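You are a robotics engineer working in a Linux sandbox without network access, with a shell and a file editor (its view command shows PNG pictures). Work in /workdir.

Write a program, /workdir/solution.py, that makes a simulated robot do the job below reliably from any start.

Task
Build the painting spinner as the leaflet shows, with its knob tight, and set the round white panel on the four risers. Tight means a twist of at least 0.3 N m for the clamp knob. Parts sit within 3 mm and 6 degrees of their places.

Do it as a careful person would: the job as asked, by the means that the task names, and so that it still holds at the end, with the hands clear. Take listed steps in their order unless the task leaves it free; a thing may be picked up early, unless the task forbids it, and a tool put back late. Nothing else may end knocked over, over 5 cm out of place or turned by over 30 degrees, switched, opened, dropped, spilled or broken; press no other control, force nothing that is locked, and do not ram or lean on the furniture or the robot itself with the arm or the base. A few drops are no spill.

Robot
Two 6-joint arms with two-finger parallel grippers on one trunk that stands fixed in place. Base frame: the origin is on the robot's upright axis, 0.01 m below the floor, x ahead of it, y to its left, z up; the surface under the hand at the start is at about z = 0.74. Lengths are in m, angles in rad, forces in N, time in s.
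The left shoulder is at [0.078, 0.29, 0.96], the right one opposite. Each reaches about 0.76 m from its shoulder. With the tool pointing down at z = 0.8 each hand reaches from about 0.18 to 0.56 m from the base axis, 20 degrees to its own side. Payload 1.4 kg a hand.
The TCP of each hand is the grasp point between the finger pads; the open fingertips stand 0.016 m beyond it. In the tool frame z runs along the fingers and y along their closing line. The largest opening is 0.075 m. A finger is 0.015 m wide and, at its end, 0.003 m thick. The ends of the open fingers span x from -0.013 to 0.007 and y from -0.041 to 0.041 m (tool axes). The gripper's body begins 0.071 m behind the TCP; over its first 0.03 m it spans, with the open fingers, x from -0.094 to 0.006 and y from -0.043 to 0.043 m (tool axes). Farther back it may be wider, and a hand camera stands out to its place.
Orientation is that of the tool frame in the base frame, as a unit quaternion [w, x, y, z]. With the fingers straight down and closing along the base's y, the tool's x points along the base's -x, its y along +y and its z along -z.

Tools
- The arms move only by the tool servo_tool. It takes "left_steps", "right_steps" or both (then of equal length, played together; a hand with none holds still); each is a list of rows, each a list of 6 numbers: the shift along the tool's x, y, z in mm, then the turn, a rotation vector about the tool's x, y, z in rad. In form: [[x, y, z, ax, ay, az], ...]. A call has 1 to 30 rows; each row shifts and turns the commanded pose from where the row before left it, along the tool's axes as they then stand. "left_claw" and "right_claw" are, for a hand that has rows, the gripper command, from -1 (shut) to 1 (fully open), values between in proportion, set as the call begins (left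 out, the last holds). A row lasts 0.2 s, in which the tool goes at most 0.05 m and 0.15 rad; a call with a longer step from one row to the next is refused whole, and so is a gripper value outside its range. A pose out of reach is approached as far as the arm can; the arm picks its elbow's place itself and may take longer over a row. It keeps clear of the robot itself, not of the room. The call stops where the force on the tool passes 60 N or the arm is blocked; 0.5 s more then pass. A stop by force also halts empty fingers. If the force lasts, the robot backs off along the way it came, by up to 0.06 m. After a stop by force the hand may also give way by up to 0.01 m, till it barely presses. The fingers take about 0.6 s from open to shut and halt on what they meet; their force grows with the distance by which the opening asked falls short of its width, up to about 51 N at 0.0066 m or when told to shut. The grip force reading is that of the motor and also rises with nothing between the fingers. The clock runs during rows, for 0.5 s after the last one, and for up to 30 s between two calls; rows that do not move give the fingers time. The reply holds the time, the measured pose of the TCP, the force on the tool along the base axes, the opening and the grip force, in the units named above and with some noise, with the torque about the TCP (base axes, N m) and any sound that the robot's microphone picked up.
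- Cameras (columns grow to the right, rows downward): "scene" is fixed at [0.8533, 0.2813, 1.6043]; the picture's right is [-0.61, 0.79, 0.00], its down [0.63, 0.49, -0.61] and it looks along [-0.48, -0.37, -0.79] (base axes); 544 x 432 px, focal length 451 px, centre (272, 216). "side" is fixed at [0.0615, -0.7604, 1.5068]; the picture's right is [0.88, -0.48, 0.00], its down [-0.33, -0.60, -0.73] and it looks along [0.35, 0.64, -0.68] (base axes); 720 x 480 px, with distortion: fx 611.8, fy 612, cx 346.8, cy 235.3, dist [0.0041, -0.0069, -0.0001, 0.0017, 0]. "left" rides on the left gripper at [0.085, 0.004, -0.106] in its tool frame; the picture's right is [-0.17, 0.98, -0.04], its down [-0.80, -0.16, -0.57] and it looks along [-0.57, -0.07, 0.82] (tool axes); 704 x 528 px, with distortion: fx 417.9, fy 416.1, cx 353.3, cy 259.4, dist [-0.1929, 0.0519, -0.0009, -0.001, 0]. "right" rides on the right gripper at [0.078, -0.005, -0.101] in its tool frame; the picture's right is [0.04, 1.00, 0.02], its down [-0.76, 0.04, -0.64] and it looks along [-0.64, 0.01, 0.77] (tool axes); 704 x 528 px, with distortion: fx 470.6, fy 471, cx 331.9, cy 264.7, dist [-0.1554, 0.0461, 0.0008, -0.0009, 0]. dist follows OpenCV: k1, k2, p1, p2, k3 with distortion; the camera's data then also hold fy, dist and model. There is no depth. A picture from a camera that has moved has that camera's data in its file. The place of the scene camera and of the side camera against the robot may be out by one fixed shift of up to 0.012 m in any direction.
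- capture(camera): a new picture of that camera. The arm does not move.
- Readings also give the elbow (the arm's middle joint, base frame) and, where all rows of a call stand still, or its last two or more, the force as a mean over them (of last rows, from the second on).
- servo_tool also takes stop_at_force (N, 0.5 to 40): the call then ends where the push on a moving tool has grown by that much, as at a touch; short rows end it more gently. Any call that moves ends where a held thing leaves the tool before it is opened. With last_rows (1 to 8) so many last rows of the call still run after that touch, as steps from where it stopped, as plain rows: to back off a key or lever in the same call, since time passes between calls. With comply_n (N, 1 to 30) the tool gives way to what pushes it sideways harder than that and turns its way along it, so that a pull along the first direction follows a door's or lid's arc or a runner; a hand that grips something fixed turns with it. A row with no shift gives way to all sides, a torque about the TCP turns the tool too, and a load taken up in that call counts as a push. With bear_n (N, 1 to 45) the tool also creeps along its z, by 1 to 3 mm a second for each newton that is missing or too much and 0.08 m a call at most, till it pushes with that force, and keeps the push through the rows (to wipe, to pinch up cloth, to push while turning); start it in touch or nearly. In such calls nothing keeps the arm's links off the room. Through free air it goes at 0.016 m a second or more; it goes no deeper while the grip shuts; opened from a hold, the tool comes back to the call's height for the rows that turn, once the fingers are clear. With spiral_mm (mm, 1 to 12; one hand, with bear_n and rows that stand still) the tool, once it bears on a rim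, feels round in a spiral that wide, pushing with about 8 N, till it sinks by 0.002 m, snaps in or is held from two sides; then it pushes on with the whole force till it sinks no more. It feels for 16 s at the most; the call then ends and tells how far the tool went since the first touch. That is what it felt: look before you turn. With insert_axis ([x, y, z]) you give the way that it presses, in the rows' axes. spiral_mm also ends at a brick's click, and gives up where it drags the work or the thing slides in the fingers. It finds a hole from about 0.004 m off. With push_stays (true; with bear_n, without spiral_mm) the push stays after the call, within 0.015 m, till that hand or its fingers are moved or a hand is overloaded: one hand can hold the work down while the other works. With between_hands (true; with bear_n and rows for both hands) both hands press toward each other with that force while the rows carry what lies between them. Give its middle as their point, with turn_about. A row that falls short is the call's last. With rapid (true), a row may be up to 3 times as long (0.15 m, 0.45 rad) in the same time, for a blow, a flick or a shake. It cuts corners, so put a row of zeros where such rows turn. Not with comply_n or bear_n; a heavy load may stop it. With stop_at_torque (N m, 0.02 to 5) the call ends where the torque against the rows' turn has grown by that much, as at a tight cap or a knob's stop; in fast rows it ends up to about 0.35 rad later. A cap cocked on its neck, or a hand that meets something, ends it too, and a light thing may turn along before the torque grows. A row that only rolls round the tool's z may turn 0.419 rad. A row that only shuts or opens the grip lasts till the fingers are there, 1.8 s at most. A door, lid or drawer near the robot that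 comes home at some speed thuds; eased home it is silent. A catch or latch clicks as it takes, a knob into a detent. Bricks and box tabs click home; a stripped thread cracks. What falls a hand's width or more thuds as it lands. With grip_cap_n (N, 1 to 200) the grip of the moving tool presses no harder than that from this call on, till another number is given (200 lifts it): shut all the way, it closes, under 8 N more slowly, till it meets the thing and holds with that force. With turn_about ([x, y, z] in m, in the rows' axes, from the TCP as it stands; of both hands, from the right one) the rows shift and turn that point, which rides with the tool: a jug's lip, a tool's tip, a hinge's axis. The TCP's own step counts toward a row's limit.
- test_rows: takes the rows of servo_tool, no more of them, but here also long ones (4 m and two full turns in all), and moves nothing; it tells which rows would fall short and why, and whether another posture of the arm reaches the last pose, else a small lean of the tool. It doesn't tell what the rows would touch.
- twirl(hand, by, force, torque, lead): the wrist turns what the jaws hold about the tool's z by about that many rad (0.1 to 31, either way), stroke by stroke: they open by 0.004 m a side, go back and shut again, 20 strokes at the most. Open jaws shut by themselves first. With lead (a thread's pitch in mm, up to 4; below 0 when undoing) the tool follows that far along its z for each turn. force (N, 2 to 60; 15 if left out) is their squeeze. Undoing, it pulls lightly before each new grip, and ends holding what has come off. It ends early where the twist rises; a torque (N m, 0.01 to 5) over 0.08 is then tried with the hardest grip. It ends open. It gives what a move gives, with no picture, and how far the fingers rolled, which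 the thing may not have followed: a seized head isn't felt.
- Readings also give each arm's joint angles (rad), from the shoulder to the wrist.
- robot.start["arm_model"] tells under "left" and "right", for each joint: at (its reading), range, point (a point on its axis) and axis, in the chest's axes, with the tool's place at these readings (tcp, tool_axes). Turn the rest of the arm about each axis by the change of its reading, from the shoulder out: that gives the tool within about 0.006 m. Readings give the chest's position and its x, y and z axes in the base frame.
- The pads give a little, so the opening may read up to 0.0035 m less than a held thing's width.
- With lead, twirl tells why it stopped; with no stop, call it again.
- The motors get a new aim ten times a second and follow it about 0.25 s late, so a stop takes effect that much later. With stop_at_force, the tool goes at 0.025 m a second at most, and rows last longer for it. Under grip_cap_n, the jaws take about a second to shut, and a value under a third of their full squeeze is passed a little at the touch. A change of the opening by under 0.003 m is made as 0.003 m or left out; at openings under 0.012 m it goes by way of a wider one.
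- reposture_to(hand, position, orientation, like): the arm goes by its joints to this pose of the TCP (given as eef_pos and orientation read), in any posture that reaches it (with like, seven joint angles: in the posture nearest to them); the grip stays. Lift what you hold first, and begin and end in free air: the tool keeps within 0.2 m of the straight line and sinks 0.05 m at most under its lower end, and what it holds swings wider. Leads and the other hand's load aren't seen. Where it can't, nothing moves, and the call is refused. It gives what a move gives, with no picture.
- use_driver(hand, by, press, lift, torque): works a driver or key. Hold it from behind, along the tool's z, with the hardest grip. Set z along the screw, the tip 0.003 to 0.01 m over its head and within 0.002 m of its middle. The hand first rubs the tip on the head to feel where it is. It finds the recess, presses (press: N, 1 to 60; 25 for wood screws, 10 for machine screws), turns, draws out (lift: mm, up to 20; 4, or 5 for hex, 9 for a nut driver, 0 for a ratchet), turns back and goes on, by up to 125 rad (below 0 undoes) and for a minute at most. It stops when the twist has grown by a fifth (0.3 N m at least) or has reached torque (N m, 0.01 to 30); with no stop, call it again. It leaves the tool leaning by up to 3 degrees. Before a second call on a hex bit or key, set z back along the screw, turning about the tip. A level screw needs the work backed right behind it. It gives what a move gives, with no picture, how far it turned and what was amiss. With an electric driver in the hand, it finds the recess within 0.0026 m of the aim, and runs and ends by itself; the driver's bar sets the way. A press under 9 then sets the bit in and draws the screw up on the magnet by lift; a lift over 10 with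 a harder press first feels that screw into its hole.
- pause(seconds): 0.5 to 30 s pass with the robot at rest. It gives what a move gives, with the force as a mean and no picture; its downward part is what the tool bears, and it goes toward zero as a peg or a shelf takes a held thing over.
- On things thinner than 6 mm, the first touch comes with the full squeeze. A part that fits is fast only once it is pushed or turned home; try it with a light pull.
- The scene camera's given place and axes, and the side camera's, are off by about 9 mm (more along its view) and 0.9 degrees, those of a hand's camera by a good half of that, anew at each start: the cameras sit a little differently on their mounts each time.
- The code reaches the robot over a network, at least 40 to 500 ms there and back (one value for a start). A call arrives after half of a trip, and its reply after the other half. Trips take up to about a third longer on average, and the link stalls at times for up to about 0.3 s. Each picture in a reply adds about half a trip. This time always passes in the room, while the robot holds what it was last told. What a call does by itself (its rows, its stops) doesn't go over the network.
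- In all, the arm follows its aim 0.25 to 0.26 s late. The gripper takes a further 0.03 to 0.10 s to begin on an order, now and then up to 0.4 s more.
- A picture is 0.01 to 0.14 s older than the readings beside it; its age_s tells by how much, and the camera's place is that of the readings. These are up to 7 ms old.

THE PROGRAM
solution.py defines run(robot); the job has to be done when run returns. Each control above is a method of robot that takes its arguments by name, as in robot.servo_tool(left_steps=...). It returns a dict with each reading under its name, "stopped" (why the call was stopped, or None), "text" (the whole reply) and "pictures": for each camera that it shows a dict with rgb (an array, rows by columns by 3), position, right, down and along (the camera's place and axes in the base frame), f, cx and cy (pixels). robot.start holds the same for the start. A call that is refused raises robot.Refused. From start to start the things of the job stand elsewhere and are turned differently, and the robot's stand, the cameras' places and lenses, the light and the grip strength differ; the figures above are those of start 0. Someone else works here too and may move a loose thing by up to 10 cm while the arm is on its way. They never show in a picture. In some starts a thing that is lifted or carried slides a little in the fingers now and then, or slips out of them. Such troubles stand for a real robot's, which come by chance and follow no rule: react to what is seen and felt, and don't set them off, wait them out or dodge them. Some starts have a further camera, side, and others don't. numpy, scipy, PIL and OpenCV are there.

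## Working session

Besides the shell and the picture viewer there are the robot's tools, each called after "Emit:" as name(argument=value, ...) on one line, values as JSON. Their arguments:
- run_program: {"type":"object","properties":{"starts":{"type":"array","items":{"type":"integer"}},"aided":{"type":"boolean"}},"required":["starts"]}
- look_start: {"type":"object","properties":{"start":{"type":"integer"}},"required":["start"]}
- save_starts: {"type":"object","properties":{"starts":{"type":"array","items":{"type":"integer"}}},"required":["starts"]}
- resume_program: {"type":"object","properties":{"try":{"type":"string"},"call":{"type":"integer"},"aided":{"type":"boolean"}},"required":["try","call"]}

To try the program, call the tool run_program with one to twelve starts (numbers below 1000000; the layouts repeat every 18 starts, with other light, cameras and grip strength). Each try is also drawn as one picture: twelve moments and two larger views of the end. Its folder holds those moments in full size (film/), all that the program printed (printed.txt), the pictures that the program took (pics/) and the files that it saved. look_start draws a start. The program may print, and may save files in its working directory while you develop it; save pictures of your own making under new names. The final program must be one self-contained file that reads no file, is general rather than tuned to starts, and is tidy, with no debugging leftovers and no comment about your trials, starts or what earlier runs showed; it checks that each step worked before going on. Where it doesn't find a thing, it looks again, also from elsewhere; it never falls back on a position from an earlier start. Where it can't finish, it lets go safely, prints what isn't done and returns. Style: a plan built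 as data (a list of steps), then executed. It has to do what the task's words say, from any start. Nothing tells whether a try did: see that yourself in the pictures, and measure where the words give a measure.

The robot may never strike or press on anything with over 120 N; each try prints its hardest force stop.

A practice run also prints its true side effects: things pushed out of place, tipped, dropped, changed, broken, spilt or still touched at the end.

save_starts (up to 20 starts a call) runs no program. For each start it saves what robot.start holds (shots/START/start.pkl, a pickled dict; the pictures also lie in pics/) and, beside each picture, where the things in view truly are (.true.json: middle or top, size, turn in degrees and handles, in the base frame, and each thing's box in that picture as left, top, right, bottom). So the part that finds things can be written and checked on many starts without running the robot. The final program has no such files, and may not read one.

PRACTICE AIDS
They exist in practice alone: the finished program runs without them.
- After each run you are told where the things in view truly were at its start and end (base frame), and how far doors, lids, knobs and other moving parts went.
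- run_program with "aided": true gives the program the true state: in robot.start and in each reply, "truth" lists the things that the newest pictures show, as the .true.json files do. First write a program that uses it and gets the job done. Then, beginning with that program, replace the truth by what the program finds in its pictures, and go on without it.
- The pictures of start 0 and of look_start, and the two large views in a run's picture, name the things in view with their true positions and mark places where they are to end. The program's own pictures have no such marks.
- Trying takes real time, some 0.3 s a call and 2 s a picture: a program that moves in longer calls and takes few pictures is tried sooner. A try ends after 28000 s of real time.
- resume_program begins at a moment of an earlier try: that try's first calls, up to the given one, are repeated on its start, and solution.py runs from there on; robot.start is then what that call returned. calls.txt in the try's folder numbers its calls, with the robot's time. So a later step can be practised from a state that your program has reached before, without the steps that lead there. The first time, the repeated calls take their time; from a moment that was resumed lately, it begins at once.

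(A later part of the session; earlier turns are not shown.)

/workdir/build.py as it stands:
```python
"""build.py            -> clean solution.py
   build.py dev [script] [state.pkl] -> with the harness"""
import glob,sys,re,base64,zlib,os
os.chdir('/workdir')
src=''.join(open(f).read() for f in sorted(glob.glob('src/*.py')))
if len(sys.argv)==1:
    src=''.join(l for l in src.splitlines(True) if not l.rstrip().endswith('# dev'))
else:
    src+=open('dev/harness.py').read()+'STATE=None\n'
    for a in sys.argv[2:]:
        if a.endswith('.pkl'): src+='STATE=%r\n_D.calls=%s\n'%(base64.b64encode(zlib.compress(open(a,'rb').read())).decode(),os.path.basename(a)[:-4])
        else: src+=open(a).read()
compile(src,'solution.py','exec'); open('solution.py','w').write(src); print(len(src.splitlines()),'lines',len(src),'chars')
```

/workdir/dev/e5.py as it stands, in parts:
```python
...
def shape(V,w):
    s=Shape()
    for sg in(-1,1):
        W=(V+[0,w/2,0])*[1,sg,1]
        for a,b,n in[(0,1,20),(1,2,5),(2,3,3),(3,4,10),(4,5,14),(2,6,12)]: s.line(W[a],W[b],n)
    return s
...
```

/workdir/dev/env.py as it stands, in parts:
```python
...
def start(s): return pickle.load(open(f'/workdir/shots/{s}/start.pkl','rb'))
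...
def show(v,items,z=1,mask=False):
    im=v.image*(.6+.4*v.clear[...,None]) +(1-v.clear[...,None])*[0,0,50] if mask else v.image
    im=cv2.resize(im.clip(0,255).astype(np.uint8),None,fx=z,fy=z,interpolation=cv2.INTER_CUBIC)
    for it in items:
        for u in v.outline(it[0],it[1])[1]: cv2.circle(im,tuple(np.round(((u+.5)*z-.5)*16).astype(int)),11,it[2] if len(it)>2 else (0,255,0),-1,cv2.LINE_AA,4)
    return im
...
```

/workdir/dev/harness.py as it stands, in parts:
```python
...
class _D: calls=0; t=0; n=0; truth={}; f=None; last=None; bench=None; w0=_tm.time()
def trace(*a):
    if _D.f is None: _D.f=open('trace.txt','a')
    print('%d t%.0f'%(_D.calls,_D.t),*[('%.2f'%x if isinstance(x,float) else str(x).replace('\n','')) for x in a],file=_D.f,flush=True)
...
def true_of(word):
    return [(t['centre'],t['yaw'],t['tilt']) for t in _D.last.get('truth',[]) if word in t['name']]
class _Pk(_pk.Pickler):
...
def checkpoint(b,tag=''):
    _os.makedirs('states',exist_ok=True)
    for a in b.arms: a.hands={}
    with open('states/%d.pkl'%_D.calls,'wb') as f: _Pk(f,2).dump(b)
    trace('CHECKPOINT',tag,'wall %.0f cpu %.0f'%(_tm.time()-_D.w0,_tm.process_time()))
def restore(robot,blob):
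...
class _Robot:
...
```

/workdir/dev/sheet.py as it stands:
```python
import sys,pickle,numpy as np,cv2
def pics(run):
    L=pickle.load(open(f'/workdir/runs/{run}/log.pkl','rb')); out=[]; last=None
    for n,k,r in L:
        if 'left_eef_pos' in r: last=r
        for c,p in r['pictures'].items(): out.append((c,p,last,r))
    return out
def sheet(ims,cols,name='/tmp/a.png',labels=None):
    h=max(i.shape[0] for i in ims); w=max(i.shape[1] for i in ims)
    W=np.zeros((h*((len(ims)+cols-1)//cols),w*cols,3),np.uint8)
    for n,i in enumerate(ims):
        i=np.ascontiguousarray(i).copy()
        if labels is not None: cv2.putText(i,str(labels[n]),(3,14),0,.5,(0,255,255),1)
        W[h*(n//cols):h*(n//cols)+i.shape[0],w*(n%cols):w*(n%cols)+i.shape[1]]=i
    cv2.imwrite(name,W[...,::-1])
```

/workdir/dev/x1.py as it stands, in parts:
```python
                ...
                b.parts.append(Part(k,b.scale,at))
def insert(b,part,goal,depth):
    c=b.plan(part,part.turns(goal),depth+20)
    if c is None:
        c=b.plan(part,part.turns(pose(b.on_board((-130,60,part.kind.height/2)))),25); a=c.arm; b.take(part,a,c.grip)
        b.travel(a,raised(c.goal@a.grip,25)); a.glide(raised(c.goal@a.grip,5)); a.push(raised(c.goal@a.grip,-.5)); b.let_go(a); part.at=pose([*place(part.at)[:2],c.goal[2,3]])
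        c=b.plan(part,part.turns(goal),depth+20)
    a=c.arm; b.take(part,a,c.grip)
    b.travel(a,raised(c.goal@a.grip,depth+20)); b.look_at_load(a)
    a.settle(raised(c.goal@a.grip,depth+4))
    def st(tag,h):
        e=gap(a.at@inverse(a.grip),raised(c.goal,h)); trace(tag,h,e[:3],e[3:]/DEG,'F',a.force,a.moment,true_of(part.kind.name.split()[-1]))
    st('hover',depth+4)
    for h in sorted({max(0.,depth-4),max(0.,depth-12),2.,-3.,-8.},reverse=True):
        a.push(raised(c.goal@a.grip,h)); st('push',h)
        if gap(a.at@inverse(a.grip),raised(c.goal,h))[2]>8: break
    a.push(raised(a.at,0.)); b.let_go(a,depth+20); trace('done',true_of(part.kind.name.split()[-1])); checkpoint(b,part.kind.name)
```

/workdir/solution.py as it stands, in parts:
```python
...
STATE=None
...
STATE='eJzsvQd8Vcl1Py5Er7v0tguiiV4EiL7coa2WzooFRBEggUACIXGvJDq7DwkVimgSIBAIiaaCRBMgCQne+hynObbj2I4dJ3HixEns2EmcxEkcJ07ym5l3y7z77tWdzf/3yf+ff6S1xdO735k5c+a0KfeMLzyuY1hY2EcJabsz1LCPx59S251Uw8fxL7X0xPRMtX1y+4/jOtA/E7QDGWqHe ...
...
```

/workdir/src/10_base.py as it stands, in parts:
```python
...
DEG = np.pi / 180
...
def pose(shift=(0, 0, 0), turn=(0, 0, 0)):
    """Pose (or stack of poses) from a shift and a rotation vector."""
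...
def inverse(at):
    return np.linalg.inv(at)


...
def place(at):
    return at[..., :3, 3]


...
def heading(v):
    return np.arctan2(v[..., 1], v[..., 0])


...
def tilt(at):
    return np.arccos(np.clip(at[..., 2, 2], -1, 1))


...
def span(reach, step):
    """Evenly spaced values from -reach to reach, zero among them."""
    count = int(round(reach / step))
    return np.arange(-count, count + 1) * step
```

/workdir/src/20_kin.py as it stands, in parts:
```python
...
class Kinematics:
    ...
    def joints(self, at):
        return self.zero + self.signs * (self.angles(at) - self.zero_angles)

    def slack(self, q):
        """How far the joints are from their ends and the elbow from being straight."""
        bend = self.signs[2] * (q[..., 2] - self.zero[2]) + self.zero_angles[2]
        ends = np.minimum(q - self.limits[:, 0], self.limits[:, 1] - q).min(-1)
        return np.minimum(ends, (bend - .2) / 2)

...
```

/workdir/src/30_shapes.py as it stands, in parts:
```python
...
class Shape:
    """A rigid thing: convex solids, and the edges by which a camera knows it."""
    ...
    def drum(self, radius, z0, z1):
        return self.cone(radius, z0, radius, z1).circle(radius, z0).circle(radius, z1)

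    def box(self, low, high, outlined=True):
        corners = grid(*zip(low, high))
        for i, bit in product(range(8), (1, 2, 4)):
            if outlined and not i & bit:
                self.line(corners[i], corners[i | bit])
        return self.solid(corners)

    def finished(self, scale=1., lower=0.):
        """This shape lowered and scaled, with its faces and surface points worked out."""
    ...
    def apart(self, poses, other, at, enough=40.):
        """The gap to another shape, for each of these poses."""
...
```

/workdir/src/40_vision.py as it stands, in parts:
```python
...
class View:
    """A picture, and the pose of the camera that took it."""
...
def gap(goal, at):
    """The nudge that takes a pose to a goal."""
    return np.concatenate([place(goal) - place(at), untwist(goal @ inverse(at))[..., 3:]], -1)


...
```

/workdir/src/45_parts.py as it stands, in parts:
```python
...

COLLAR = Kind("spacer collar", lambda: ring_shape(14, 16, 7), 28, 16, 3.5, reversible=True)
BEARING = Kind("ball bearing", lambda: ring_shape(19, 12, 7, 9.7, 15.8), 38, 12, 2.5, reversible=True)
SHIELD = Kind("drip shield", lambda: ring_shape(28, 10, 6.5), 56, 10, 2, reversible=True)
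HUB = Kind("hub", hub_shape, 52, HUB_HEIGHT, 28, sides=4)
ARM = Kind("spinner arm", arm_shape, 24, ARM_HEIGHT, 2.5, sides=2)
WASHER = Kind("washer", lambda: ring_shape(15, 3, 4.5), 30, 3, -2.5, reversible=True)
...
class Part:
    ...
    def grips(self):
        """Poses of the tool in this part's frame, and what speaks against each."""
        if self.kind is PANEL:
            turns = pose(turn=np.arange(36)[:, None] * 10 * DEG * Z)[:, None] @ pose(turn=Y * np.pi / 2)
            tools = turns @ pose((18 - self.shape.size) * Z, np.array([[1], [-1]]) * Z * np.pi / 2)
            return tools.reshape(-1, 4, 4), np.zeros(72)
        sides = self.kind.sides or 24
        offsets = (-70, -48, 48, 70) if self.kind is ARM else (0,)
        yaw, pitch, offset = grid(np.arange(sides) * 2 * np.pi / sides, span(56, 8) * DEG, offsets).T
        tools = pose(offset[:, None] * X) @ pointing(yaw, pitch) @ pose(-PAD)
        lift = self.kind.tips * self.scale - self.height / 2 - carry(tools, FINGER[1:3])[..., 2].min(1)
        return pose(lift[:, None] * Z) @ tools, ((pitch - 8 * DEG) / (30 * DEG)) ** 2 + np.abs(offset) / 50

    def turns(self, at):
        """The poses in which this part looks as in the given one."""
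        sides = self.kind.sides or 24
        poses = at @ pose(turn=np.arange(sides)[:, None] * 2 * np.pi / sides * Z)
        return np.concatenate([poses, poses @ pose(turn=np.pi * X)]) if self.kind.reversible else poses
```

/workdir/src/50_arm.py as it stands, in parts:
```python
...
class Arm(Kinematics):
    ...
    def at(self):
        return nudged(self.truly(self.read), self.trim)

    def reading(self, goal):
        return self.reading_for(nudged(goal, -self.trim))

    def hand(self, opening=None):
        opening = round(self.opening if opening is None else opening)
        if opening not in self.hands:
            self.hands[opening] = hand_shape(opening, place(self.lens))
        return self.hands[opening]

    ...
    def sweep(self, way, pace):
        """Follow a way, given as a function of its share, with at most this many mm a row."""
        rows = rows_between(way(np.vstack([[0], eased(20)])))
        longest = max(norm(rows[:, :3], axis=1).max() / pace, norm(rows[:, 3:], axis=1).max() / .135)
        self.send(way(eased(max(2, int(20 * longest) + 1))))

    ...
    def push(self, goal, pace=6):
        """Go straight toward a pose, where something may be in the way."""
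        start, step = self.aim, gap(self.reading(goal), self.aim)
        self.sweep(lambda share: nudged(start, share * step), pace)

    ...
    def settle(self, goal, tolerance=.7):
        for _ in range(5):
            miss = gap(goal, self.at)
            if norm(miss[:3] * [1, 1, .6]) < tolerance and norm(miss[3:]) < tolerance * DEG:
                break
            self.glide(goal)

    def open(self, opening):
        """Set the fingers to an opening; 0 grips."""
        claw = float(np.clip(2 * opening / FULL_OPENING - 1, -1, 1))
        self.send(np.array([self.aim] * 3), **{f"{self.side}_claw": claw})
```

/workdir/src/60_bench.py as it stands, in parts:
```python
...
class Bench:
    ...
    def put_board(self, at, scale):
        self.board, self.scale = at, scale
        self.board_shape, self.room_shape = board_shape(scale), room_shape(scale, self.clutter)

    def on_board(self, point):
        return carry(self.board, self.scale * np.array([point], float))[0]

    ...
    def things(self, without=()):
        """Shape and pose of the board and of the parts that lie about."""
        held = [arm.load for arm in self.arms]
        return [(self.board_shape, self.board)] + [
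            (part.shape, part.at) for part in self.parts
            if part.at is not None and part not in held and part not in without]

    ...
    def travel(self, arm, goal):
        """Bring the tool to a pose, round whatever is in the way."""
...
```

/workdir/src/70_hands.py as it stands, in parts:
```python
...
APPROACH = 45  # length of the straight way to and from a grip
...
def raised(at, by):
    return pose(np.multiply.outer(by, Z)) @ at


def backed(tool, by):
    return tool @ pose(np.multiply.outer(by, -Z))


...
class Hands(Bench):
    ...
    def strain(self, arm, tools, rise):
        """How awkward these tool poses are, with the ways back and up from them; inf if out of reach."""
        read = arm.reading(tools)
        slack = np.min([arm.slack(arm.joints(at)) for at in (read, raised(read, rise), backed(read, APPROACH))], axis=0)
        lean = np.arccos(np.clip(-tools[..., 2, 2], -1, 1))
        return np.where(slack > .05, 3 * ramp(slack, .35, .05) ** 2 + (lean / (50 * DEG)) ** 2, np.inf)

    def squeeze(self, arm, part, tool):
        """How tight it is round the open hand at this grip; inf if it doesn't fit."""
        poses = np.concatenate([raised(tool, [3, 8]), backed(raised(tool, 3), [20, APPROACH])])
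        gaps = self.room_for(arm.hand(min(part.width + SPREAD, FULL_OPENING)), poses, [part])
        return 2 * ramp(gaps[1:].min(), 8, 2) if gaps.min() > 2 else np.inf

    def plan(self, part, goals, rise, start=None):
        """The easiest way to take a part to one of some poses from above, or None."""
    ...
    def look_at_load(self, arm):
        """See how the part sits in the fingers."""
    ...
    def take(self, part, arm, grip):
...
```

Emit:
resume_program(try="006_start0", call=64, aided=true)

```text
start 0: the program crashed; ended at 270 s after 115 calls; force stops 0; side effects: none; picture: runs/007_start0/film.png
truly, at the start (base frame, m): spacer collar middle [0.31, 0.21, 0.762], turned -139.0 degrees; ball bearing middle [0.575, 0.118, 0.761], turned -116.0 degrees; drip shield middle [0.402, 0.273, 0.745], turned -113.0 degrees; spinner hub middle [0.524, 0.235, 0.784], turned -151.0 degrees; wide washer middle [0.403, 0.102, 0.77], turned -97.0 degrees; spinner arm middle [0.454, -0.03, 0.762], turned -170.0 degrees; spinner arm middle [0.44, 0.025, 0.762], turned -170.0 degrees; panel riser middle [0.363, -0.305, 0.783], turned -17.0 degrees; panel riser middle [0.415, -0.3, 0.783], turned 21.0 degrees; panel riser middle [0.467, -0.295, 0.783], turned 154.0 degrees; panel riser middle [0.519, -0.291, 0.783], turned -67.0 degrees; round painting panel middle [0.501, -0.424, 0.813], turned -15.0 degrees; clamp knob middle [0.263, 0.065, 0.756], turned 131.0 degrees; spinner foot middle [0.464, -0.158, 0.796], turned -85.0 degrees; spinner work board middle [0.455, -0.159, 0.773], turned -85.0 degrees
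truly, at the end (base frame, m): spacer collar middle [0.464, -0.158, 0.785], turned 93.0 degrees; ball bearing middle [0.464, -0.158, 0.798], turned -163.0 degrees; drip shield middle [0.464, -0.158, 0.809], turned -86.0 degrees; spinner hub middle [0.464, -0.158, 0.843], turned 154.0 degrees; wide washer middle [0.403, 0.102, 0.77], turned -97.0 degrees; spinner arm middle [0.465, -0.158, 0.856], turned 154.0 degrees; spinner arm middle [0.44, 0.025, 0.762], turned -170.0 degrees; panel riser middle [0.363, -0.305, 0.783], turned -17.0 degrees; panel riser middle [0.415, -0.3, 0.783], turned 21.0 degrees; panel riser middle [0.467, -0.295, 0.783], turned 154.0 degrees; panel riser middle [0.519, -0.291, 0.783], turned -67.0 degrees; round painting panel middle [0.501, -0.424, 0.813], turned -15.0 degrees; clamp knob middle [0.263, 0.065, 0.756], turned 131.0 degrees; spinner foot middle [0.464, -0.158, 0.796], turned -85.0 degrees; spinner work board middle [0.455, -0.159, 0.773], turned -85.0 degrees; spinner leaflet middle [0.761, -0.13, 0.872], turned -91.0 degrees
Traceback (most recent call last):
  File "solution.py", line 1201, in run
    insert(b,b.parts[4+i],g,24*b.scale); b.park(b.arms[1])
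    ~~~~~~^^^^^^^^^^^^^^^^^^^^^^^^^^^^^
  File "solution.py", line 1178, in insert
    c=b.plan(part,part.turns(pose(b.on_board((-130,60,part.kind.height/2)))),25); a=c.arm; b.take(part,a,c.grip)
                                                                                    ^^^^^
AttributeError: 'NoneType' object has no attribute 'arm'
```

```bash
cd /workdir; cat runs/007_start0/trace.txt | grep -v " view " | cut -c1-170; cat > dev/fits.py <<'E'
import sys,glob,cv2
from sheet import sheet
fs=sorted(glob.glob(glob.glob(f'/workdir/runs/{sys.argv[1]}*')[0]+'/fits/*.jpg'))
if len(sys.argv)>2:
    want=set()
    for a in sys.argv[2:]:
        x=[int(t) for t in a.split('-')]; want|=set(range(x[0],x[-1]+1))
    fs=[f for f in fs if int(f[-7:-4]) in want]
sheet([cv2.imread(f)[...,::-1] for f in fs],min(6,len(fs)))
E
python dev/fits.py 007
```

```text
64 t0 restored [-0.1  0.3  0.1  0.  -0.  -0. ]
64 t0 restored [ 0.2  0.1  0.1  0.  -0.   0. ]
64 t0 plan ball bearing ('left', np.float64(2.86), array([ 3.92, -6.79, 11.96, -2.31,  1.33,  0.84]))
70 t114 fit#1 before ball bearing sc 0.59 n227 [586.2 118.8 761. ] tilt 0.1 [ 1.36  0.27 -0.2   0.    0.   -0.  ]
75 t121 gripped 34.70 35.93 [-1.34  0.39  0.62  0.    0.    0.  ] 51.20
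77 t123 fit#2 held ball bearing sc 0.67 n173 [587.1 119.4 779.8] tilt 0.3 [-1.24 -0.04  1.34  0.26 -0.64 -0.21]
80 t129 fit#3 held ball bearing sc 0.65 n175 [ 473.2 -155.8  867.6] tilt 0.1 [-0.31 -0.05  0.46  0.09 -0.04 -0.08]
82 t131 hover 50.33 [ 0.21  0.04 -0.57] [-0.13 -0.17 -0.02] F [ 1.3 -1.6  0.8] [0.05 0.03 0.02] [([0.464, -0.157, 0.848], -163.0, 0)]
83 t132 push 42.33 [-0.39 -0.87  0.27] [-0.01 -0.09 -0.23] F [-0.9  0.8  0.3] [0.04 0.   0.01] [([0.464, -0.158, 0.841], -163.0, 0)]
84 t134 push 34.33 [-0.74 -1.13 -1.1 ] [ 0.12 -0.02 -0.2 ] F [-1.2  1.5 -0.9] [0.02 0.02 0.  ] [([0.464, -0.158, 0.832], -163.0, 0)]
85 t136 push 2.00 [-0.44 -0.94  1.17] [-0.01 -0.09 -0.23] F [0.2 0.4 0.6] [0.03 0.05 0.  ] [([0.464, -0.158, 0.802], -163.0, 0)]
86 t137 push -3.00 [-0.01 -1.41  2.72] [-0.16 -0.19 -0.29] F [-0.5  0.7  2.7] [-0.03 -0.01  0.  ] [([0.464, -0.158, 0.798], -163.0, 0)]
87 t138 push -8.00 [-0.1  -1.49  6.01] [-0.16 -0.19 -0.29] F [-4.3  3.9 11.8] [-0.08  0.01  0.  ] [([0.464, -0.158, 0.798], -163.0, 0)]
90 t143 done [([0.464, -0.158, 0.798], -163.0, 0)]
90 t143 CHECKPOINT ball bearing wall 104 cpu 1
90 t143 plan drip shield ('left', np.float64(2.85), array([-5.54, -5.54, 12.43, -0.95,  2.29,  0.34]))
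95 t152 fit#4 before drip shield sc 0.76 n181 [411.7 274.6 745.2] tilt 0.3 [ 0.38  1.64 -0.05  0.   -0.   -0.  ]
100 t159 gripped 51.80 52.95 [ 0.03  0.82 -0.42  0.    0.    0.  ] 51.20
102 t160 fit#5 held drip shield sc 0.76 n133 [411.8 272.3 767.5] tilt 0.4 [-0.71 -0.06  0.22  0.17  0.38 -0.15]
105 t168 fit#6 held drip shield sc 0.73 n134 [ 476.  -156.2  862.8] tilt 0.6 [-0.24 -0.04  0.35  0.06 -0.14 -0.05]
110 t173 hover 38.99 [-1.    0.64 -2.24] [ 0.19  0.11 -0.1 ] F [ 1.6 -0.9  0.3] [ 0.01  0.01 -0.01] [([0.464, -0.155, 0.845], -86.0, 1)]
111 t174 push 30.99 [-0.15  0.48  2.14] [-0.04 -0.08 -0.05] F [ 1.6 -0.7  0.6] [0.01 0.04 0.02] [([0.465, -0.156, 0.842], -86.0, 0)]
112 t176 push 22.99 [-0.05 -0.33  2.26] [-0.2  -0.02 -0.23] F [ 0.  -1.1  0.8] [ 0.01 -0.04  0.02] [([0.464, -0.158, 0.834], -87.0, 0)]
113 t178 push 2.00 [ 0.04 -0.16  1.88] [-0.06  0.05 -0.2 ] F [ 1.  -0.6  1.1] [ 0.02 -0.01 -0.01] [([0.464, -0.158, 0.813], -87.0, 0)]
114 t179 push -3.00 [-0.25 -0.29  2.37] [-0.06  0.05 -0.2 ] F [ 0.9 -0.6  0.1] [-0.01  0.03 -0.01] [([0.464, -0.158, 0.809], -87.0, 0)]
115 t180 push -8.00 [ 0.19 -1.1   6.55] [-0.28 -0.14 -0.15] F [-2.   1.4  8. ] [0.01 0.01 0.02] [([0.464, -0.158, 0.809], -87.0, 0)]
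118 t184 done [([0.464, -0.158, 0.809], -87.0, 0)]
118 t184 CHECKPOINT drip shield wall 144 cpu 3
118 t184 plan hub ('left', np.float64(3.51), array([ 8.84, -0.  , 11.37, -2.87,  0.  ,  1.28]))
122 t192 fit#7 before hub sc 0.46 n274 [537.  236.7 784.4] tilt 0.6 [ 3.55  1.31  0.14  0.   -0.01 -0.01]
130 t202 gripped 48.20 49.17 [ 0.35  0.45  0.69 -0.   -0.    0.  ] 50.70
132 t203 fit#8 held hub sc 0.42 n194 [534.6 236.1 807.6] tilt 0.7 [-0.12 -0.11 -1.52 -0.09 -0.65 -0.08]
135 t209 fit#9 held hub sc 0.41 n198 [ 473.5 -156.2  889.8] tilt 0.7 [-0.02  0.01  0.01  0.15  0.07 -0.14]
138 t212 hover 29.53 [-0.03  0.08 -0.72] [ 0.01 -0.09 -0.06] F [ 1.  -1.3 -0.3] [ 0.01 -0.03  0.04] [([0.464, -0.157, 0.871], 154.0, 1)]
139 t213 push 21.53 [-0.72 -0.07  3.57] [ 0.   -0.09 -0.06] F [ 0.6  0.4 -0.5] [ 0.03 -0.02 -0.02] [([0.463, -0.157, 0.868], 154.0, 1)]
140 t214 push 13.53 [ 0.55 -0.45  3.77] [-0.3  -0.29 -0.06] F [ 1.1 -1.1  0.1] [0.   0.04 0.  ] [([0.464, -0.158, 0.86], 154.0, 0)]
141 t216 push 2.00 [ 0.9  -0.46  4.72] [-0.16 -0.16  0.  ] F [-0.4  0.8 -0.6] [0.04 0.04 0.  ] [([0.464, -0.158, 0.85], 154.0, 1)]
142 t217 push -3.00 [ 0.63 -0.67  4.31] [-0.16 -0.16  0.  ] F [ 0.5  0.1 -0.1] [ 0.02  0.02 -0.03] [([0.464, -0.158, 0.844], 154.0, 1)]
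143 t218 push -8.00 [ 0.96 -1.04  7.08] [-0.32 -0.38 -0.05] F [-3.2  1.5  5.8] [-0.02  0.04  0.01] [([0.465, -0.158, 0.843], 154.0, 0)]
146 t222 done [([0.464, -0.158, 0.843], 154.0, 0)]
146 t222 CHECKPOINT hub wall 181 cpu 4
151 t233 fit#10 hub hub sc 0.57 n378 [ 474.7 -158.   841.5] tilt 0.1 [ 0.07 -0.11 -0.71 -0.   -0.    0.  ]
151 t233 plan spinner arm ('right', np.float64(1.22), array([50.52, -0.  , 12.16, -3.13,  0.  ,  0.22]))
155 t238 fit#11 before spinner arm sc 0.73 n251 [463.7 -29.7 761.9] tilt 0.0 [-0.55  0.19 -0.36 -0.   -0.   -0.  ]
160 t244 gripped 21.80 22.69 [-0.65 -0.44  0.21 -0.   -0.    0.  ] 51.30
162 t246 fit#12 held spinner arm sc 0.69 n141 [463.6 -30.5 780.5] tilt 0.2 [-0.81  0.26  1.22  0.03 -0.63 -0.21]
165 t251 fit#13 held spinner arm sc 0.64 n140 [ 477.  -156.   901.9] tilt 0.6 [ 0.19 -0.04 -0.19 -0.05  0.13  0.03]
168 t255 hover 26.69 [-0.34 -0.3   0.24] [ 0.02  0.01 -0.16] F [-2.1 -0.8 -0.9] [0.   0.06 0.  ] [([0.464, -0.158, 0.883], 154.0, 1), ([0.44, 0.025, 0.762], -170.0, 180)]
169 t256 push 18.69 [-0.19  0.16  0.93] [ 0.02  0.02 -0.16] F [ 0.8 -0.3  0.1] [ 0.02  0.02 -0.01] [([0.465, -0.158, 0.876], 154.0, 1), ([0.44, 0.025, 0.762], -170.0, 180
170 t257 push 10.69 [-0.01  1.2   1.51] [ 0.02  0.02 -0.05] F [-0.4  1.  -0.1] [0.01 0.05 0.01] [([0.465, -0.158, 0.868], 154.0, 1), ([0.44, 0.025, 0.762], -170.0, 180)]
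171 t259 push 2.00 [0.26 1.13 0.59] [ 0.02  0.03 -0.05] F [-0.1  0.2 -1. ] [ 0.05  0.03 -0.01] [([0.465, -0.158, 0.859], 154.0, 1), ([0.44, 0.025, 0.762], -170.0, 180)]
172 t260 push -3.00 [ 0.39 -0.22  2.33] [-0.03 -0.2  -0.18] F [1.3 0.5 8.1] [-0.17 -0.31  0.  ] [([0.465, -0.158, 0.856], 154.0, 0), ([0.44, 0.025, 0.762], -170.0, 180)]
173 t261 push -8.00 [ 0.26 -0.52  6.34] [-0.03 -0.2  -0.3 ] F [-0.8  1.6 14. ] [-0.27 -0.49 -0.02] [([0.465, -0.158, 0.856], 154.0, 0), ([0.44, 0.025, 0.762], -170.0, 180
176 t265 done [([0.465, -0.158, 0.856], 154.0, 0), ([0.44, 0.025, 0.762], -170.0, 180)]
176 t265 CHECKPOINT spinner arm wall 224 cpu 5
179 t269 fit#14 hub hub sc 0.49 n288 [ 474.6 -158.2  842.1] tilt 0.3 [-0.07 -0.39 -0.12 -0.   -0.   -0.  ]
179 t269 plan spinner arm None
179 t269 plan spinner arm None
```

View /tmp/a.png

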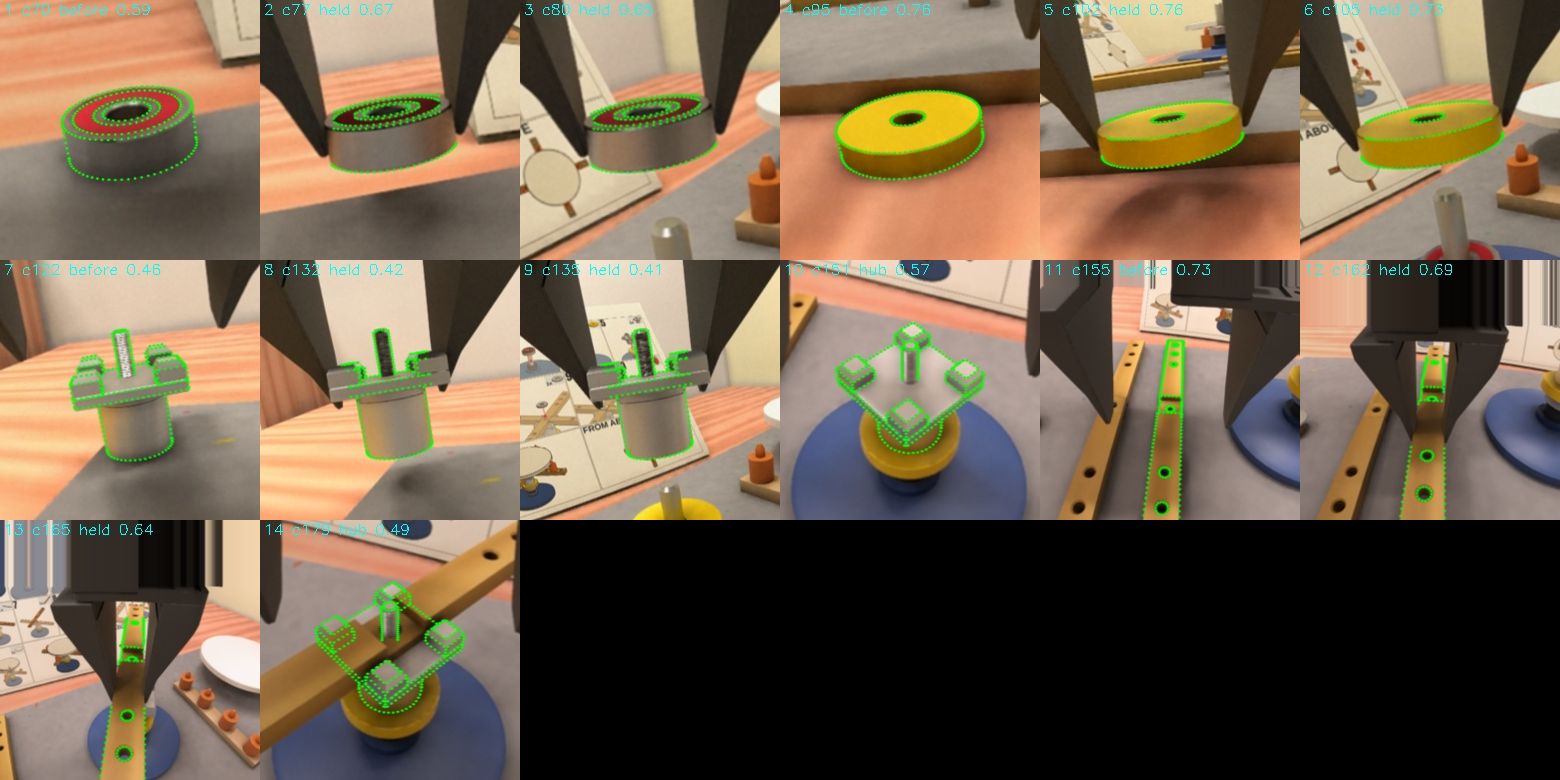

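```bash
cd /workdir; python - <<'E'
s=open('src/45_parts.py').read()
s=s.replace('''        return pose(lift[:, None] * Z) @ tools, ((pitch - 8 * DEG) / (30 * DEG)) ** 2 + np.abs(offset) / 50
''','''        tools, drawbacks = pose(lift[:, None] * Z) @ tools, (pitch / (30 * DEG)) ** 2 + np.abs(offset) / 50
        if self.kind.reversible or self.kind is ARM:
            return np.concatenate([tools, FLIP @ tools]), np.tile(drawbacks, 2)
        return tools, drawbacks
''').replace("poses @ pose(turn=np.pi * X)","poses @ FLIP").replace('''reversible=True)


class Part''','''reversible=True)
FLIP = pose(turn=np.pi * X)


class Part''')
open('src/45_parts.py','w').write(s)
s=open('src/70_hands.py').read()
s=s.replace("np.where(slack > .05, 3","np.where((slack > .05) & (lean < 95 * DEG), 3")
open('src/70_hands.py','w').write(s)
s=open('dev/harness.py').read()
s=s.replace("return [(t['centre'],t['yaw'],t['tilt']) for t in _D.last.get('truth',[]) if word in t['name']]","return ' '.join('%s(%.0f %.0f %.0f y%.0f t%d)'%(word[:2],*np.array(t['centre'])*1e3,t['yaw'],t['tilt']) for t in _D.last.get('truth',[]) if word in t['name'])")
open('dev/harness.py','w').write(s)
E
cat > dev/x2.py <<'E'
def run(robot):
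    robot=_Robot(robot); b=restore(robot,STATE)
    g=b.parts[4].at; g=pose(b.on_board((0,0,106)),Z*(heading(g[:3,0])+np.pi/2))@FLIP
    insert(b,b.parts[5],g,24*b.scale)
    insert(b,b.parts[6],pose(b.on_board((0,0,114.5))),10*b.scale)
    p=b.parts[7]; goal=pose(b.on_board((0,0,124.5))); a=b.arms[0]; b.arms[1].slack=lambda q:-np.ones(q.shape[:-1])
    c=b.plan(p,p.turns(goal),30); del b.arms[1].slack; b.take(p,a,c.grip)
    # straighten: start at the anticlockwise end
    angs=span(170,10)*DEG; ok=a.slack(a.joints(a.reading(c.goal@pose(turn=angs[:,None]*Z)@a.grip)))>.1; trace('ok',angs[ok]/DEG)
    hi=17
    while hi<34 and ok[hi+1]: hi+=1
    g=c.goal@pose(turn=angs[hi]*Z)
    b.travel(a,raised(g@a.grip,30)); b.look_at_load(a); a.settle(raised(g@a.grip,12))
    def st(tag):
        e=gap(a.at@inverse(a.grip),g); trace(tag,e[:3],'F',a.force,a.moment,true_of('knob'),true_of('hub'))
    st('hover'); b.g=g; checkpoint(b,'knob hover')
    for h in(8,4,0): a.push(raised(g@a.grip,h)); st('push%d'%h)
    for i in range(6):
        a.sweep(lambda s:a.reading(g@pose(turn=-(i+s)*30*DEG*Z)@a.grip),10); st('turn')
    checkpoint(b,'turned')
E
python build.py dev dev/x1.py dev/x2.py runs/007_start0/states/176.pkl; tail -2 runs/007_start0/calls.txt
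```

```text
1216 lines 170632 chars
178 269.2 s servo_tool
179 269.4 s capture
```

Emit:
resume_program(try="007_start0", call=176, aided=true)

```text
start 0: the program crashed; ended at 298 s after 24 calls; force stops 0; side effects: none; picture: runs/008_start0/film.png
truly, at the start (base frame, m): spacer collar middle [0.31, 0.21, 0.762], turned -139.0 degrees; ball bearing middle [0.575, 0.118, 0.761], turned -116.0 degrees; drip shield middle [0.402, 0.273, 0.745], turned -113.0 degrees; spinner hub middle [0.524, 0.235, 0.784], turned -151.0 degrees; wide washer middle [0.403, 0.102, 0.77], turned -97.0 degrees; spinner arm middle [0.454, -0.03, 0.762], turned -170.0 degrees; spinner arm middle [0.44, 0.025, 0.762], turned -170.0 degrees; panel riser middle [0.363, -0.305, 0.783], turned -17.0 degrees; panel riser middle [0.415, -0.3, 0.783], turned 21.0 degrees; panel riser middle [0.467, -0.295, 0.783], turned 154.0 degrees; panel riser middle [0.519, -0.291, 0.783], turned -67.0 degrees; round painting panel middle [0.501, -0.424, 0.813], turned -15.0 degrees; clamp knob middle [0.263, 0.065, 0.756], turned 131.0 degrees; spinner foot middle [0.464, -0.158, 0.796], turned -85.0 degrees; spinner work board middle [0.455, -0.159, 0.773], turned -85.0 degrees
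truly, at the end (base frame, m): spacer collar middle [0.464, -0.158, 0.785], turned 94.0 degrees; ball bearing middle [0.465, -0.158, 0.798], turned -163.0 degrees; drip shield middle [0.465, -0.158, 0.809], turned -86.0 degrees; spinner hub middle [0.465, -0.158, 0.843], turned 154.0 degrees; wide washer middle [0.403, 0.102, 0.77], turned -97.0 degrees; spinner arm middle [0.465, -0.158, 0.856], turned 154.0 degrees; spinner arm middle [0.465, -0.158, 0.856], turned -116.0 degrees; panel riser middle [0.363, -0.305, 0.783], turned -17.0 degrees; panel riser middle [0.415, -0.3, 0.783], turned 21.0 degrees; panel riser middle [0.467, -0.295, 0.783], turned 154.0 degrees; panel riser middle [0.519, -0.291, 0.783], turned -67.0 degrees; round painting panel middle [0.501, -0.424, 0.813], turned -15.0 degrees; clamp knob middle [0.263, 0.065, 0.756], turned 131.0 degrees; spinner foot middle [0.464, -0.158, 0.796], turned -85.0 degrees; spinner work board middle [0.455, -0.159, 0.773], turned -85.0 degrees; spinner leaflet middle [0.761, -0.13, 0.872], turned -91.0 degrees
Traceback (most recent call last):
  File "solution.py", line 1199, in run
    insert(b,b.parts[6],pose(b.on_board((0,0,114.5))),10*b.scale)
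    ~~~~~~^^^^^^^^^^^^^^^^^^^^^^^^^^^^^^^^^^^^^^^^^^^^^^^^^^^^^^^
  File "solution.py", line 1182, in insert
    c=b.plan(part,part.turns(pose(b.on_board((-130,60,part.kind.height/2)))),25); a=c.arm; b.take(part,a,c.grip)
                                                                                    ^^^^^
AttributeError: 'NoneType' object has no attribute 'arm'
```

```bash
cd /workdir; cat runs/008_start0/trace.txt | grep -v " view " | cut -c1-190
```

```text
176 t0 restored [-0.1   1.    0.1  -0.    0.01  0.  ]
176 t0 restored [ 0.3  0.3  0.7 -0.  -0.  -0. ]
176 t0 plan spinner arm ('right', np.float64(0.89), array([ 50.52,  -0.  , -12.16,  -0.  ,  -0.14,   0.  ]))
180 t271 fit#1 before spinner arm sc 0.72 n253 [449.4  24.8 761.9] tilt 179.7 [-0.68 -0.28 -0.33 -0.    0.    0.01]
185 t278 gripped 21.80 22.69 [-0.74 -0.34  0.68 -0.   -0.   -0.  ] 50.80
187 t280 fit#2 held spinner arm sc 0.69 n154 [450.9  25.7 780.5] tilt 179.5 [-1.17 -0.02  2.5  -0.03 -0.46  0.13]
190 t285 fit#3 held spinner arm sc 0.68 n151 [ 473.5 -159.3  899.3] tilt 179.8 [ 0.17 -0.04 -0.34 -0.17  0.04  0.03]
192 t288 hover 26.69 [-0.26  0.69 -0.24] [0.07 0.29 0.07] F [-1.9 -0.8 -1.4] [-0.02  0.02 -0.03] ar(465 -159 856 y154 t0) ar(465 -158 883 y-116 t179)
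193 t289 push 18.69 [0.56 0.56 1.08] [ 0.05 -0.13  0.11] F [ 0.6 -0.3  0.4] [-0.05 -0.05 -0.01] ar(465 -159 856 y154 t0) ar(466 -158 876 y-116 t180)
194 t290 push 10.69 [-0.05  0.1   0.67] [ 0.05 -0.13  0.11] F [0.  1.1 0.5] [-0.02  0.02  0.01] ar(465 -159 856 y154 t0) ar(465 -158 868 y-116 t180)
195 t292 push 2.00 [ 0.86 -0.11  3.61] [ 0.02 -0.27 -0.06] F [ 0.4 -0.2  3.8] [ 0.17 -0.03  0.02] ar(465 -159 856 y154 t0) ar(465 -158 862 y-116 t180)
196 t293 push -3.00 [0.2  0.67 7.15] [ 0.05 -0.12  0.11] F [-0.5 -1.2 15.2] [ 0.51 -0.19  0.04] ar(465 -159 856 y154 t1) ar(465 -158 862 y-116 t180)
197 t294 push -8.00 [-0.14  0.35  9.91] [ 0.02 -0.28  0.1 ] F [-2.1 -1.1 18.8] [ 0.67 -0.2   0.06] ar(465 -159 856 y154 t1) ar(465 -158 863 y-116 t178)
200 t298 done ar(465 -158 856 y154 t0) ar(465 -158 856 y-116 t180)
200 t298 CHECKPOINT spinner arm wall 177 cpu 2
200 t298 plan washer None
200 t298 plan washer None
```

```bash
cd /workdir/dev; cat >> env.py <<'E'
def load_state(path):
    import io
    u=pickle.Unpickler(open(glob.glob('/workdir/runs/'+path)[0],'rb')); u.persistent_load=lambda k:None if k in('robot','none') else globals()[k]
    b=u.load(); b.put_board(b.board,b.scale)
    for p in b.parts: p.shape=Part(p.kind,b.scale).shape
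    return b
def load_view(path):
    d=pickle.load(open(glob.glob(path if path[0]=='/' else '/workdir/runs/'+path)[0],'rb'))
    v=View(dict(d['pic'],rgb=cv2.imdecode(d['png'],1))); v.at=d['at']; v.clear=cv2.imdecode(d['clear'],0).astype(np.float32); v.d=d
    return v
E
python - <<'E'
from env import *
b=load_state('008*/states/200.pkl')
for p in b.parts: print(p.kind.name,place(p.at),tilt(p.at)/DEG)
p=b.parts[6]; a=b.arms[0]; G,d=p.grips(); s=b.strain(a,p.at@G,25); print(np.isfinite(s).sum())
i=(s+d).argmin(); tool=p.at@G[i]; print(b.squeeze(a,p,tool))
poses = np.concatenate([raised(tool, [3, 8]), backed(raised(tool, 3), [20, APPROACH])])
for t in b.things([p])+[(b.room_shape,b.board)]: print(a.hand(48).apart(poses,*t))
E
```

```text
spacer collar [ 475.34 -158.27  783.9 ] 0.6086505463309902
ball bearing [ 474.29 -160.04  797.34] 0.1338412291309474
drip shield [ 475.17 -158.66  808.03] 0.33350454165047533
hub [ 474.62 -157.84  842.24] 0.0
spinner arm [ 475.2  -158.32  855.13] 0.3479881291103886
spinner arm [ 475.05 -157.26  859.34] 179.7557714798046
washer [412.85 101.98 770.25] 7.63924674879991e-05
clamp knob [272.96  64.57 756.25] 43.99992375188329
riser [ 374.05 -305.13  783.25] 7.638769638800457e-05
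riser [ 426.03 -299.98  783.25] 7.638769638800457e-05
riser [ 478.02 -294.83  783.25] 7.638769638800457e-05
riser [ 530.01 -290.68  783.25] 7.638769638800457e-05
panel [ 512.4  -423.73  813.25] 7.638769638800457e-05
75
0.0
[13.82 15.32 18.85 40.  ]
[40. 40. 40. 40.]
[40. 40. 40. 40.]
[40. 40. 40. 40.]
[40. 40. 40. 40.]
[40.   40.   40.   37.74]
[40. 40. 40. 40.]
[40. 40. 40. 40.]
[40. 40. 40. 40.]
[40. 40. 40. 40.]
[40. 40. 40. 40.]
[40. 40. 40. 40.]
[40. 40. 40. 40.]
[28.95 33.95 40.   40.  ]
```

```bash
cd /workdir; python - <<'E'
s=open('dev/x2.py').read()
s=s.replace("    insert(b,b.parts[5],g,24*b.scale)\n    insert(b,b.parts[6],pose(b.on_board((0,0,114.5))),10*b.scale)","    b.parts[5].at=g\n    insert(b,b.parts[6],pose(b.on_board((0,0,118.5))),6*b.scale,(2.,-2.)); b.parts[6].at=pose(b.on_board((0,0,114.5)))")
open('dev/x2.py','w').write(s)
s=open('dev/x1.py').read()
s=s.replace("def insert(b,part,goal,depth):","def insert(b,part,goal,depth,hs=None):").replace("for h in sorted(","for h in hs or sorted(")
open('dev/x1.py','w').write(s)
E
cd dev; python - <<'E'
from env import *
b=load_state('008*/states/200.pkl')
g=b.parts[4].at; b.parts[5].at=pose(b.on_board((0,0,106)),Z*(heading(g[:3,0])+np.pi/2))@FLIP
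p=b.parts[6]; b.plan(p,p.turns(pose(b.on_board((0,0,118.5)))),26); p.at=pose(b.on_board((0,0,114.5)))
p=b.parts[7]; goal=pose(b.on_board((0,0,124.5))); a=b.arms[0]; b.arms[1].slack=lambda q:-np.ones(q.shape[:-1])
c=b.plan(p,p.turns(goal),30)
E
cd ..; python build.py dev dev/x1.py dev/x2.py runs/008_start0/states/200.pkl
```

```text
plan washer ('right', np.float64(0.97), array([ 4.67, -2.69, 12.7 , -2.87,  0.77,  0.61]))
plan clamp knob ('right', np.float64(0.57), array([ 3.46, -2.  , 12.35, -2.94,  0.79,  0.41]))
1216 lines 173833 chars
```

Emit:
resume_program(try="008_start0", call=200, aided=true)

```text
start 0: the program crashed; ended at 334 s after 23 calls; force stops 0; side effects: none; picture: runs/009_start0/film.png
truly, at the start (base frame, m): spacer collar middle [0.31, 0.21, 0.762], turned -139.0 degrees; ball bearing middle [0.575, 0.118, 0.761], turned -116.0 degrees; drip shield middle [0.402, 0.273, 0.745], turned -113.0 degrees; spinner hub middle [0.524, 0.235, 0.784], turned -151.0 degrees; wide washer middle [0.403, 0.102, 0.77], turned -97.0 degrees; spinner arm middle [0.454, -0.03, 0.762], turned -170.0 degrees; spinner arm middle [0.44, 0.025, 0.762], turned -170.0 degrees; panel riser middle [0.363, -0.305, 0.783], turned -17.0 degrees; panel riser middle [0.415, -0.3, 0.783], turned 21.0 degrees; panel riser middle [0.467, -0.295, 0.783], turned 154.0 degrees; panel riser middle [0.519, -0.291, 0.783], turned -67.0 degrees; round painting panel middle [0.501, -0.424, 0.813], turned -15.0 degrees; clamp knob middle [0.263, 0.065, 0.756], turned 131.0 degrees; spinner foot middle [0.464, -0.158, 0.796], turned -85.0 degrees; spinner work board middle [0.455, -0.159, 0.773], turned -85.0 degrees
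truly, at the end (base frame, m): spacer collar middle [0.464, -0.158, 0.785], turned 94.0 degrees; drip shield middle [0.465, -0.158, 0.809], turned -86.0 degrees; spinner hub middle [0.465, -0.158, 0.843], turned 154.0 degrees; wide washer middle [0.464, -0.157, 0.864], turned -74.0 degrees; spinner arm middle [0.465, -0.158, 0.856], turned 154.0 degrees; spinner arm middle [0.465, -0.158, 0.856], turned -116.0 degrees; panel riser middle [0.363, -0.305, 0.783], turned -17.0 degrees; panel riser middle [0.415, -0.3, 0.783], turned 21.0 degrees; panel riser middle [0.467, -0.295, 0.783], turned 154.0 degrees; panel riser middle [0.519, -0.291, 0.783], turned -67.0 degrees; round painting panel middle [0.501, -0.424, 0.813], turned -15.0 degrees; clamp knob middle [0.263, 0.065, 0.756], turned 131.0 degrees; spinner foot middle [0.464, -0.158, 0.796], turned -85.0 degrees; spinner work board middle [0.455, -0.159, 0.773], turned -85.0 degrees
Traceback (most recent call last):
  File "solution.py", line 1201, in run
    c=b.plan(p,p.turns(goal),30); del b.arms[1].slack; b.take(p,a,c.grip)
                                                       ~~~~~~^^^^^^^^^^^^
  File "solution.py", line 1089, in take
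    self.travel(arm, backed(part.at @ grip, APPROACH))
    ~~~~~~~~~~~^^^^^^^^^^^^^^^^^^^^^^^^^^^^^^^^^^^^^^^
  File "solution.py", line 882, in travel
    arm.swing(q)
    ~~~~~~~~~^^^
  File "solution.py", line 747, in swing
    self.sweep(lambda share: self.forward(start + share * (goal - start)), 42)
    ~~~~~~~~~~^^^^^^^^^^^^^^^^^^^^^^^^^^^^^^^^^^^^^^^^^^^^^^^^^^^^^^^^^^^^^^^^
  File "solution.py", line 738, in sweep
    self.send(way(eased(max(2, int(20 * longest) + 1))))
    ~~~~~~~~~^^^^^^^^^^^^^^^^^^^^^^^^^^^^^^^^^^^^^^^^^^^
  File "solution.py", line 731, in send
    raise Trouble(f"the {self.side} arm stopped short: {reply['stopped'] or 'out of reach'}")
<run_path>.Trouble: the right arm stopped short: out of reach
```

```bash
cd /workdir; cat runs/009_start0/trace.txt | grep -v " view " | cut -c1-190
```

```text
200 t0 restored [ 0.1  -0.5  -0.5   0.    0.01 -0.  ]
200 t0 restored [ 0.  0.  0.  0.  0. -0.]
200 t0 plan washer ('right', np.float64(0.97), array([ 4.67, -2.69, 12.7 , -2.87,  0.77,  0.61]))
204 t305 fit#1 before washer sc 0.49 n100 [412.2 102.1 770.2] tilt 1.0 [-0.64  0.12 -0.06 -0.01  0.01 -0.  ]
209 t312 gripped 27.10 28.37 [-0.73 -0.16 -0.58 -0.    0.    0.  ] 50.90
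211 t314 fit#2 held washer sc 0.39 n65 [412.8 101.  790.8] tilt 1.2 [ 0.04  0.25  0.59 -0.21  0.07  0.09]
214 t319 fit#3 held washer sc 0.44 n66 [ 474.2 -156.7  893. ] tilt 0.2 [-0.89 -0.23  1.22 -0.01 -0.07  0.  ]
215 t320 hover 9.67 [0.48 0.46 0.53] [ 0.31 -0.08 -0.17] F [-0.3 -0.3  0. ] [-0.02  0.04 -0.03] wa(464 -157 879 y-74 t1)
216 t322 push 2.00 [1.29 0.21 1.02] [0.24 0.1  0.19] F [-1.1 -0.6 -0.3] [-0.02  0.01 -0.03] wa(465 -157 871 y-74 t1)
217 t322 push -2.00 [0.3  1.11 0.9 ] [0.24 0.1  0.19] F [-1.3 -0.6  0.3] [-0.03  0.02 -0.03] wa(464 -157 868 y-74 t1)
220 t326 done wa(464 -157 864 y-74 t0)
220 t326 CHECKPOINT washer wall 71 cpu 2
220 t326 plan clamp knob ('right', np.float64(0.57), array([ 3.46, -2.  , 12.35, -2.94,  0.79,  0.41]))
223 t334 ODD [('right hand out of reach, approached as far as the arm can', "row 14 (row 14: the arm would meet the robot's body; short by 0.003 m and 0.017 rad)")]
223 t334 HALT time_s: 333.5left_eef_pos: [0.3067, 0.3442, 0.9906]left_orientation: [0.09, -0.091, 0.992, 0.008]left_ft_force: [0.3, -0.4, 0.2]left_moment: [-0.01, -0.02, 0.03]left_width: 0.0
```

```bash
cd /workdir/dev; ls ../runs/009_start0/film | head -20; python - <<'E'
from env import *
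ims=[]
sh=Shape(10).box((-150,-450,860),(130,450,900)).box((-60,-60,500),(60,60,860)).drum(20,900,1300).finished()
for s,c in((0,'scene'),(0,'side'),(3,'scene'),(5,'scene')):
    v=View(start(s)['pictures'][c]); ims.append(show(v,[(sh,np.eye(4))],1.3 if c=='scene' else 1))
sheet(ims,2)
E
```

```text
00_263s.png
01_263s.png
02_278s.png
03_278s.png
04_293s.png
05_293s.png
06_309s.png
07_309s.png
08_326s.png
09_326s.png
10_334s.png
11_334s.png
```

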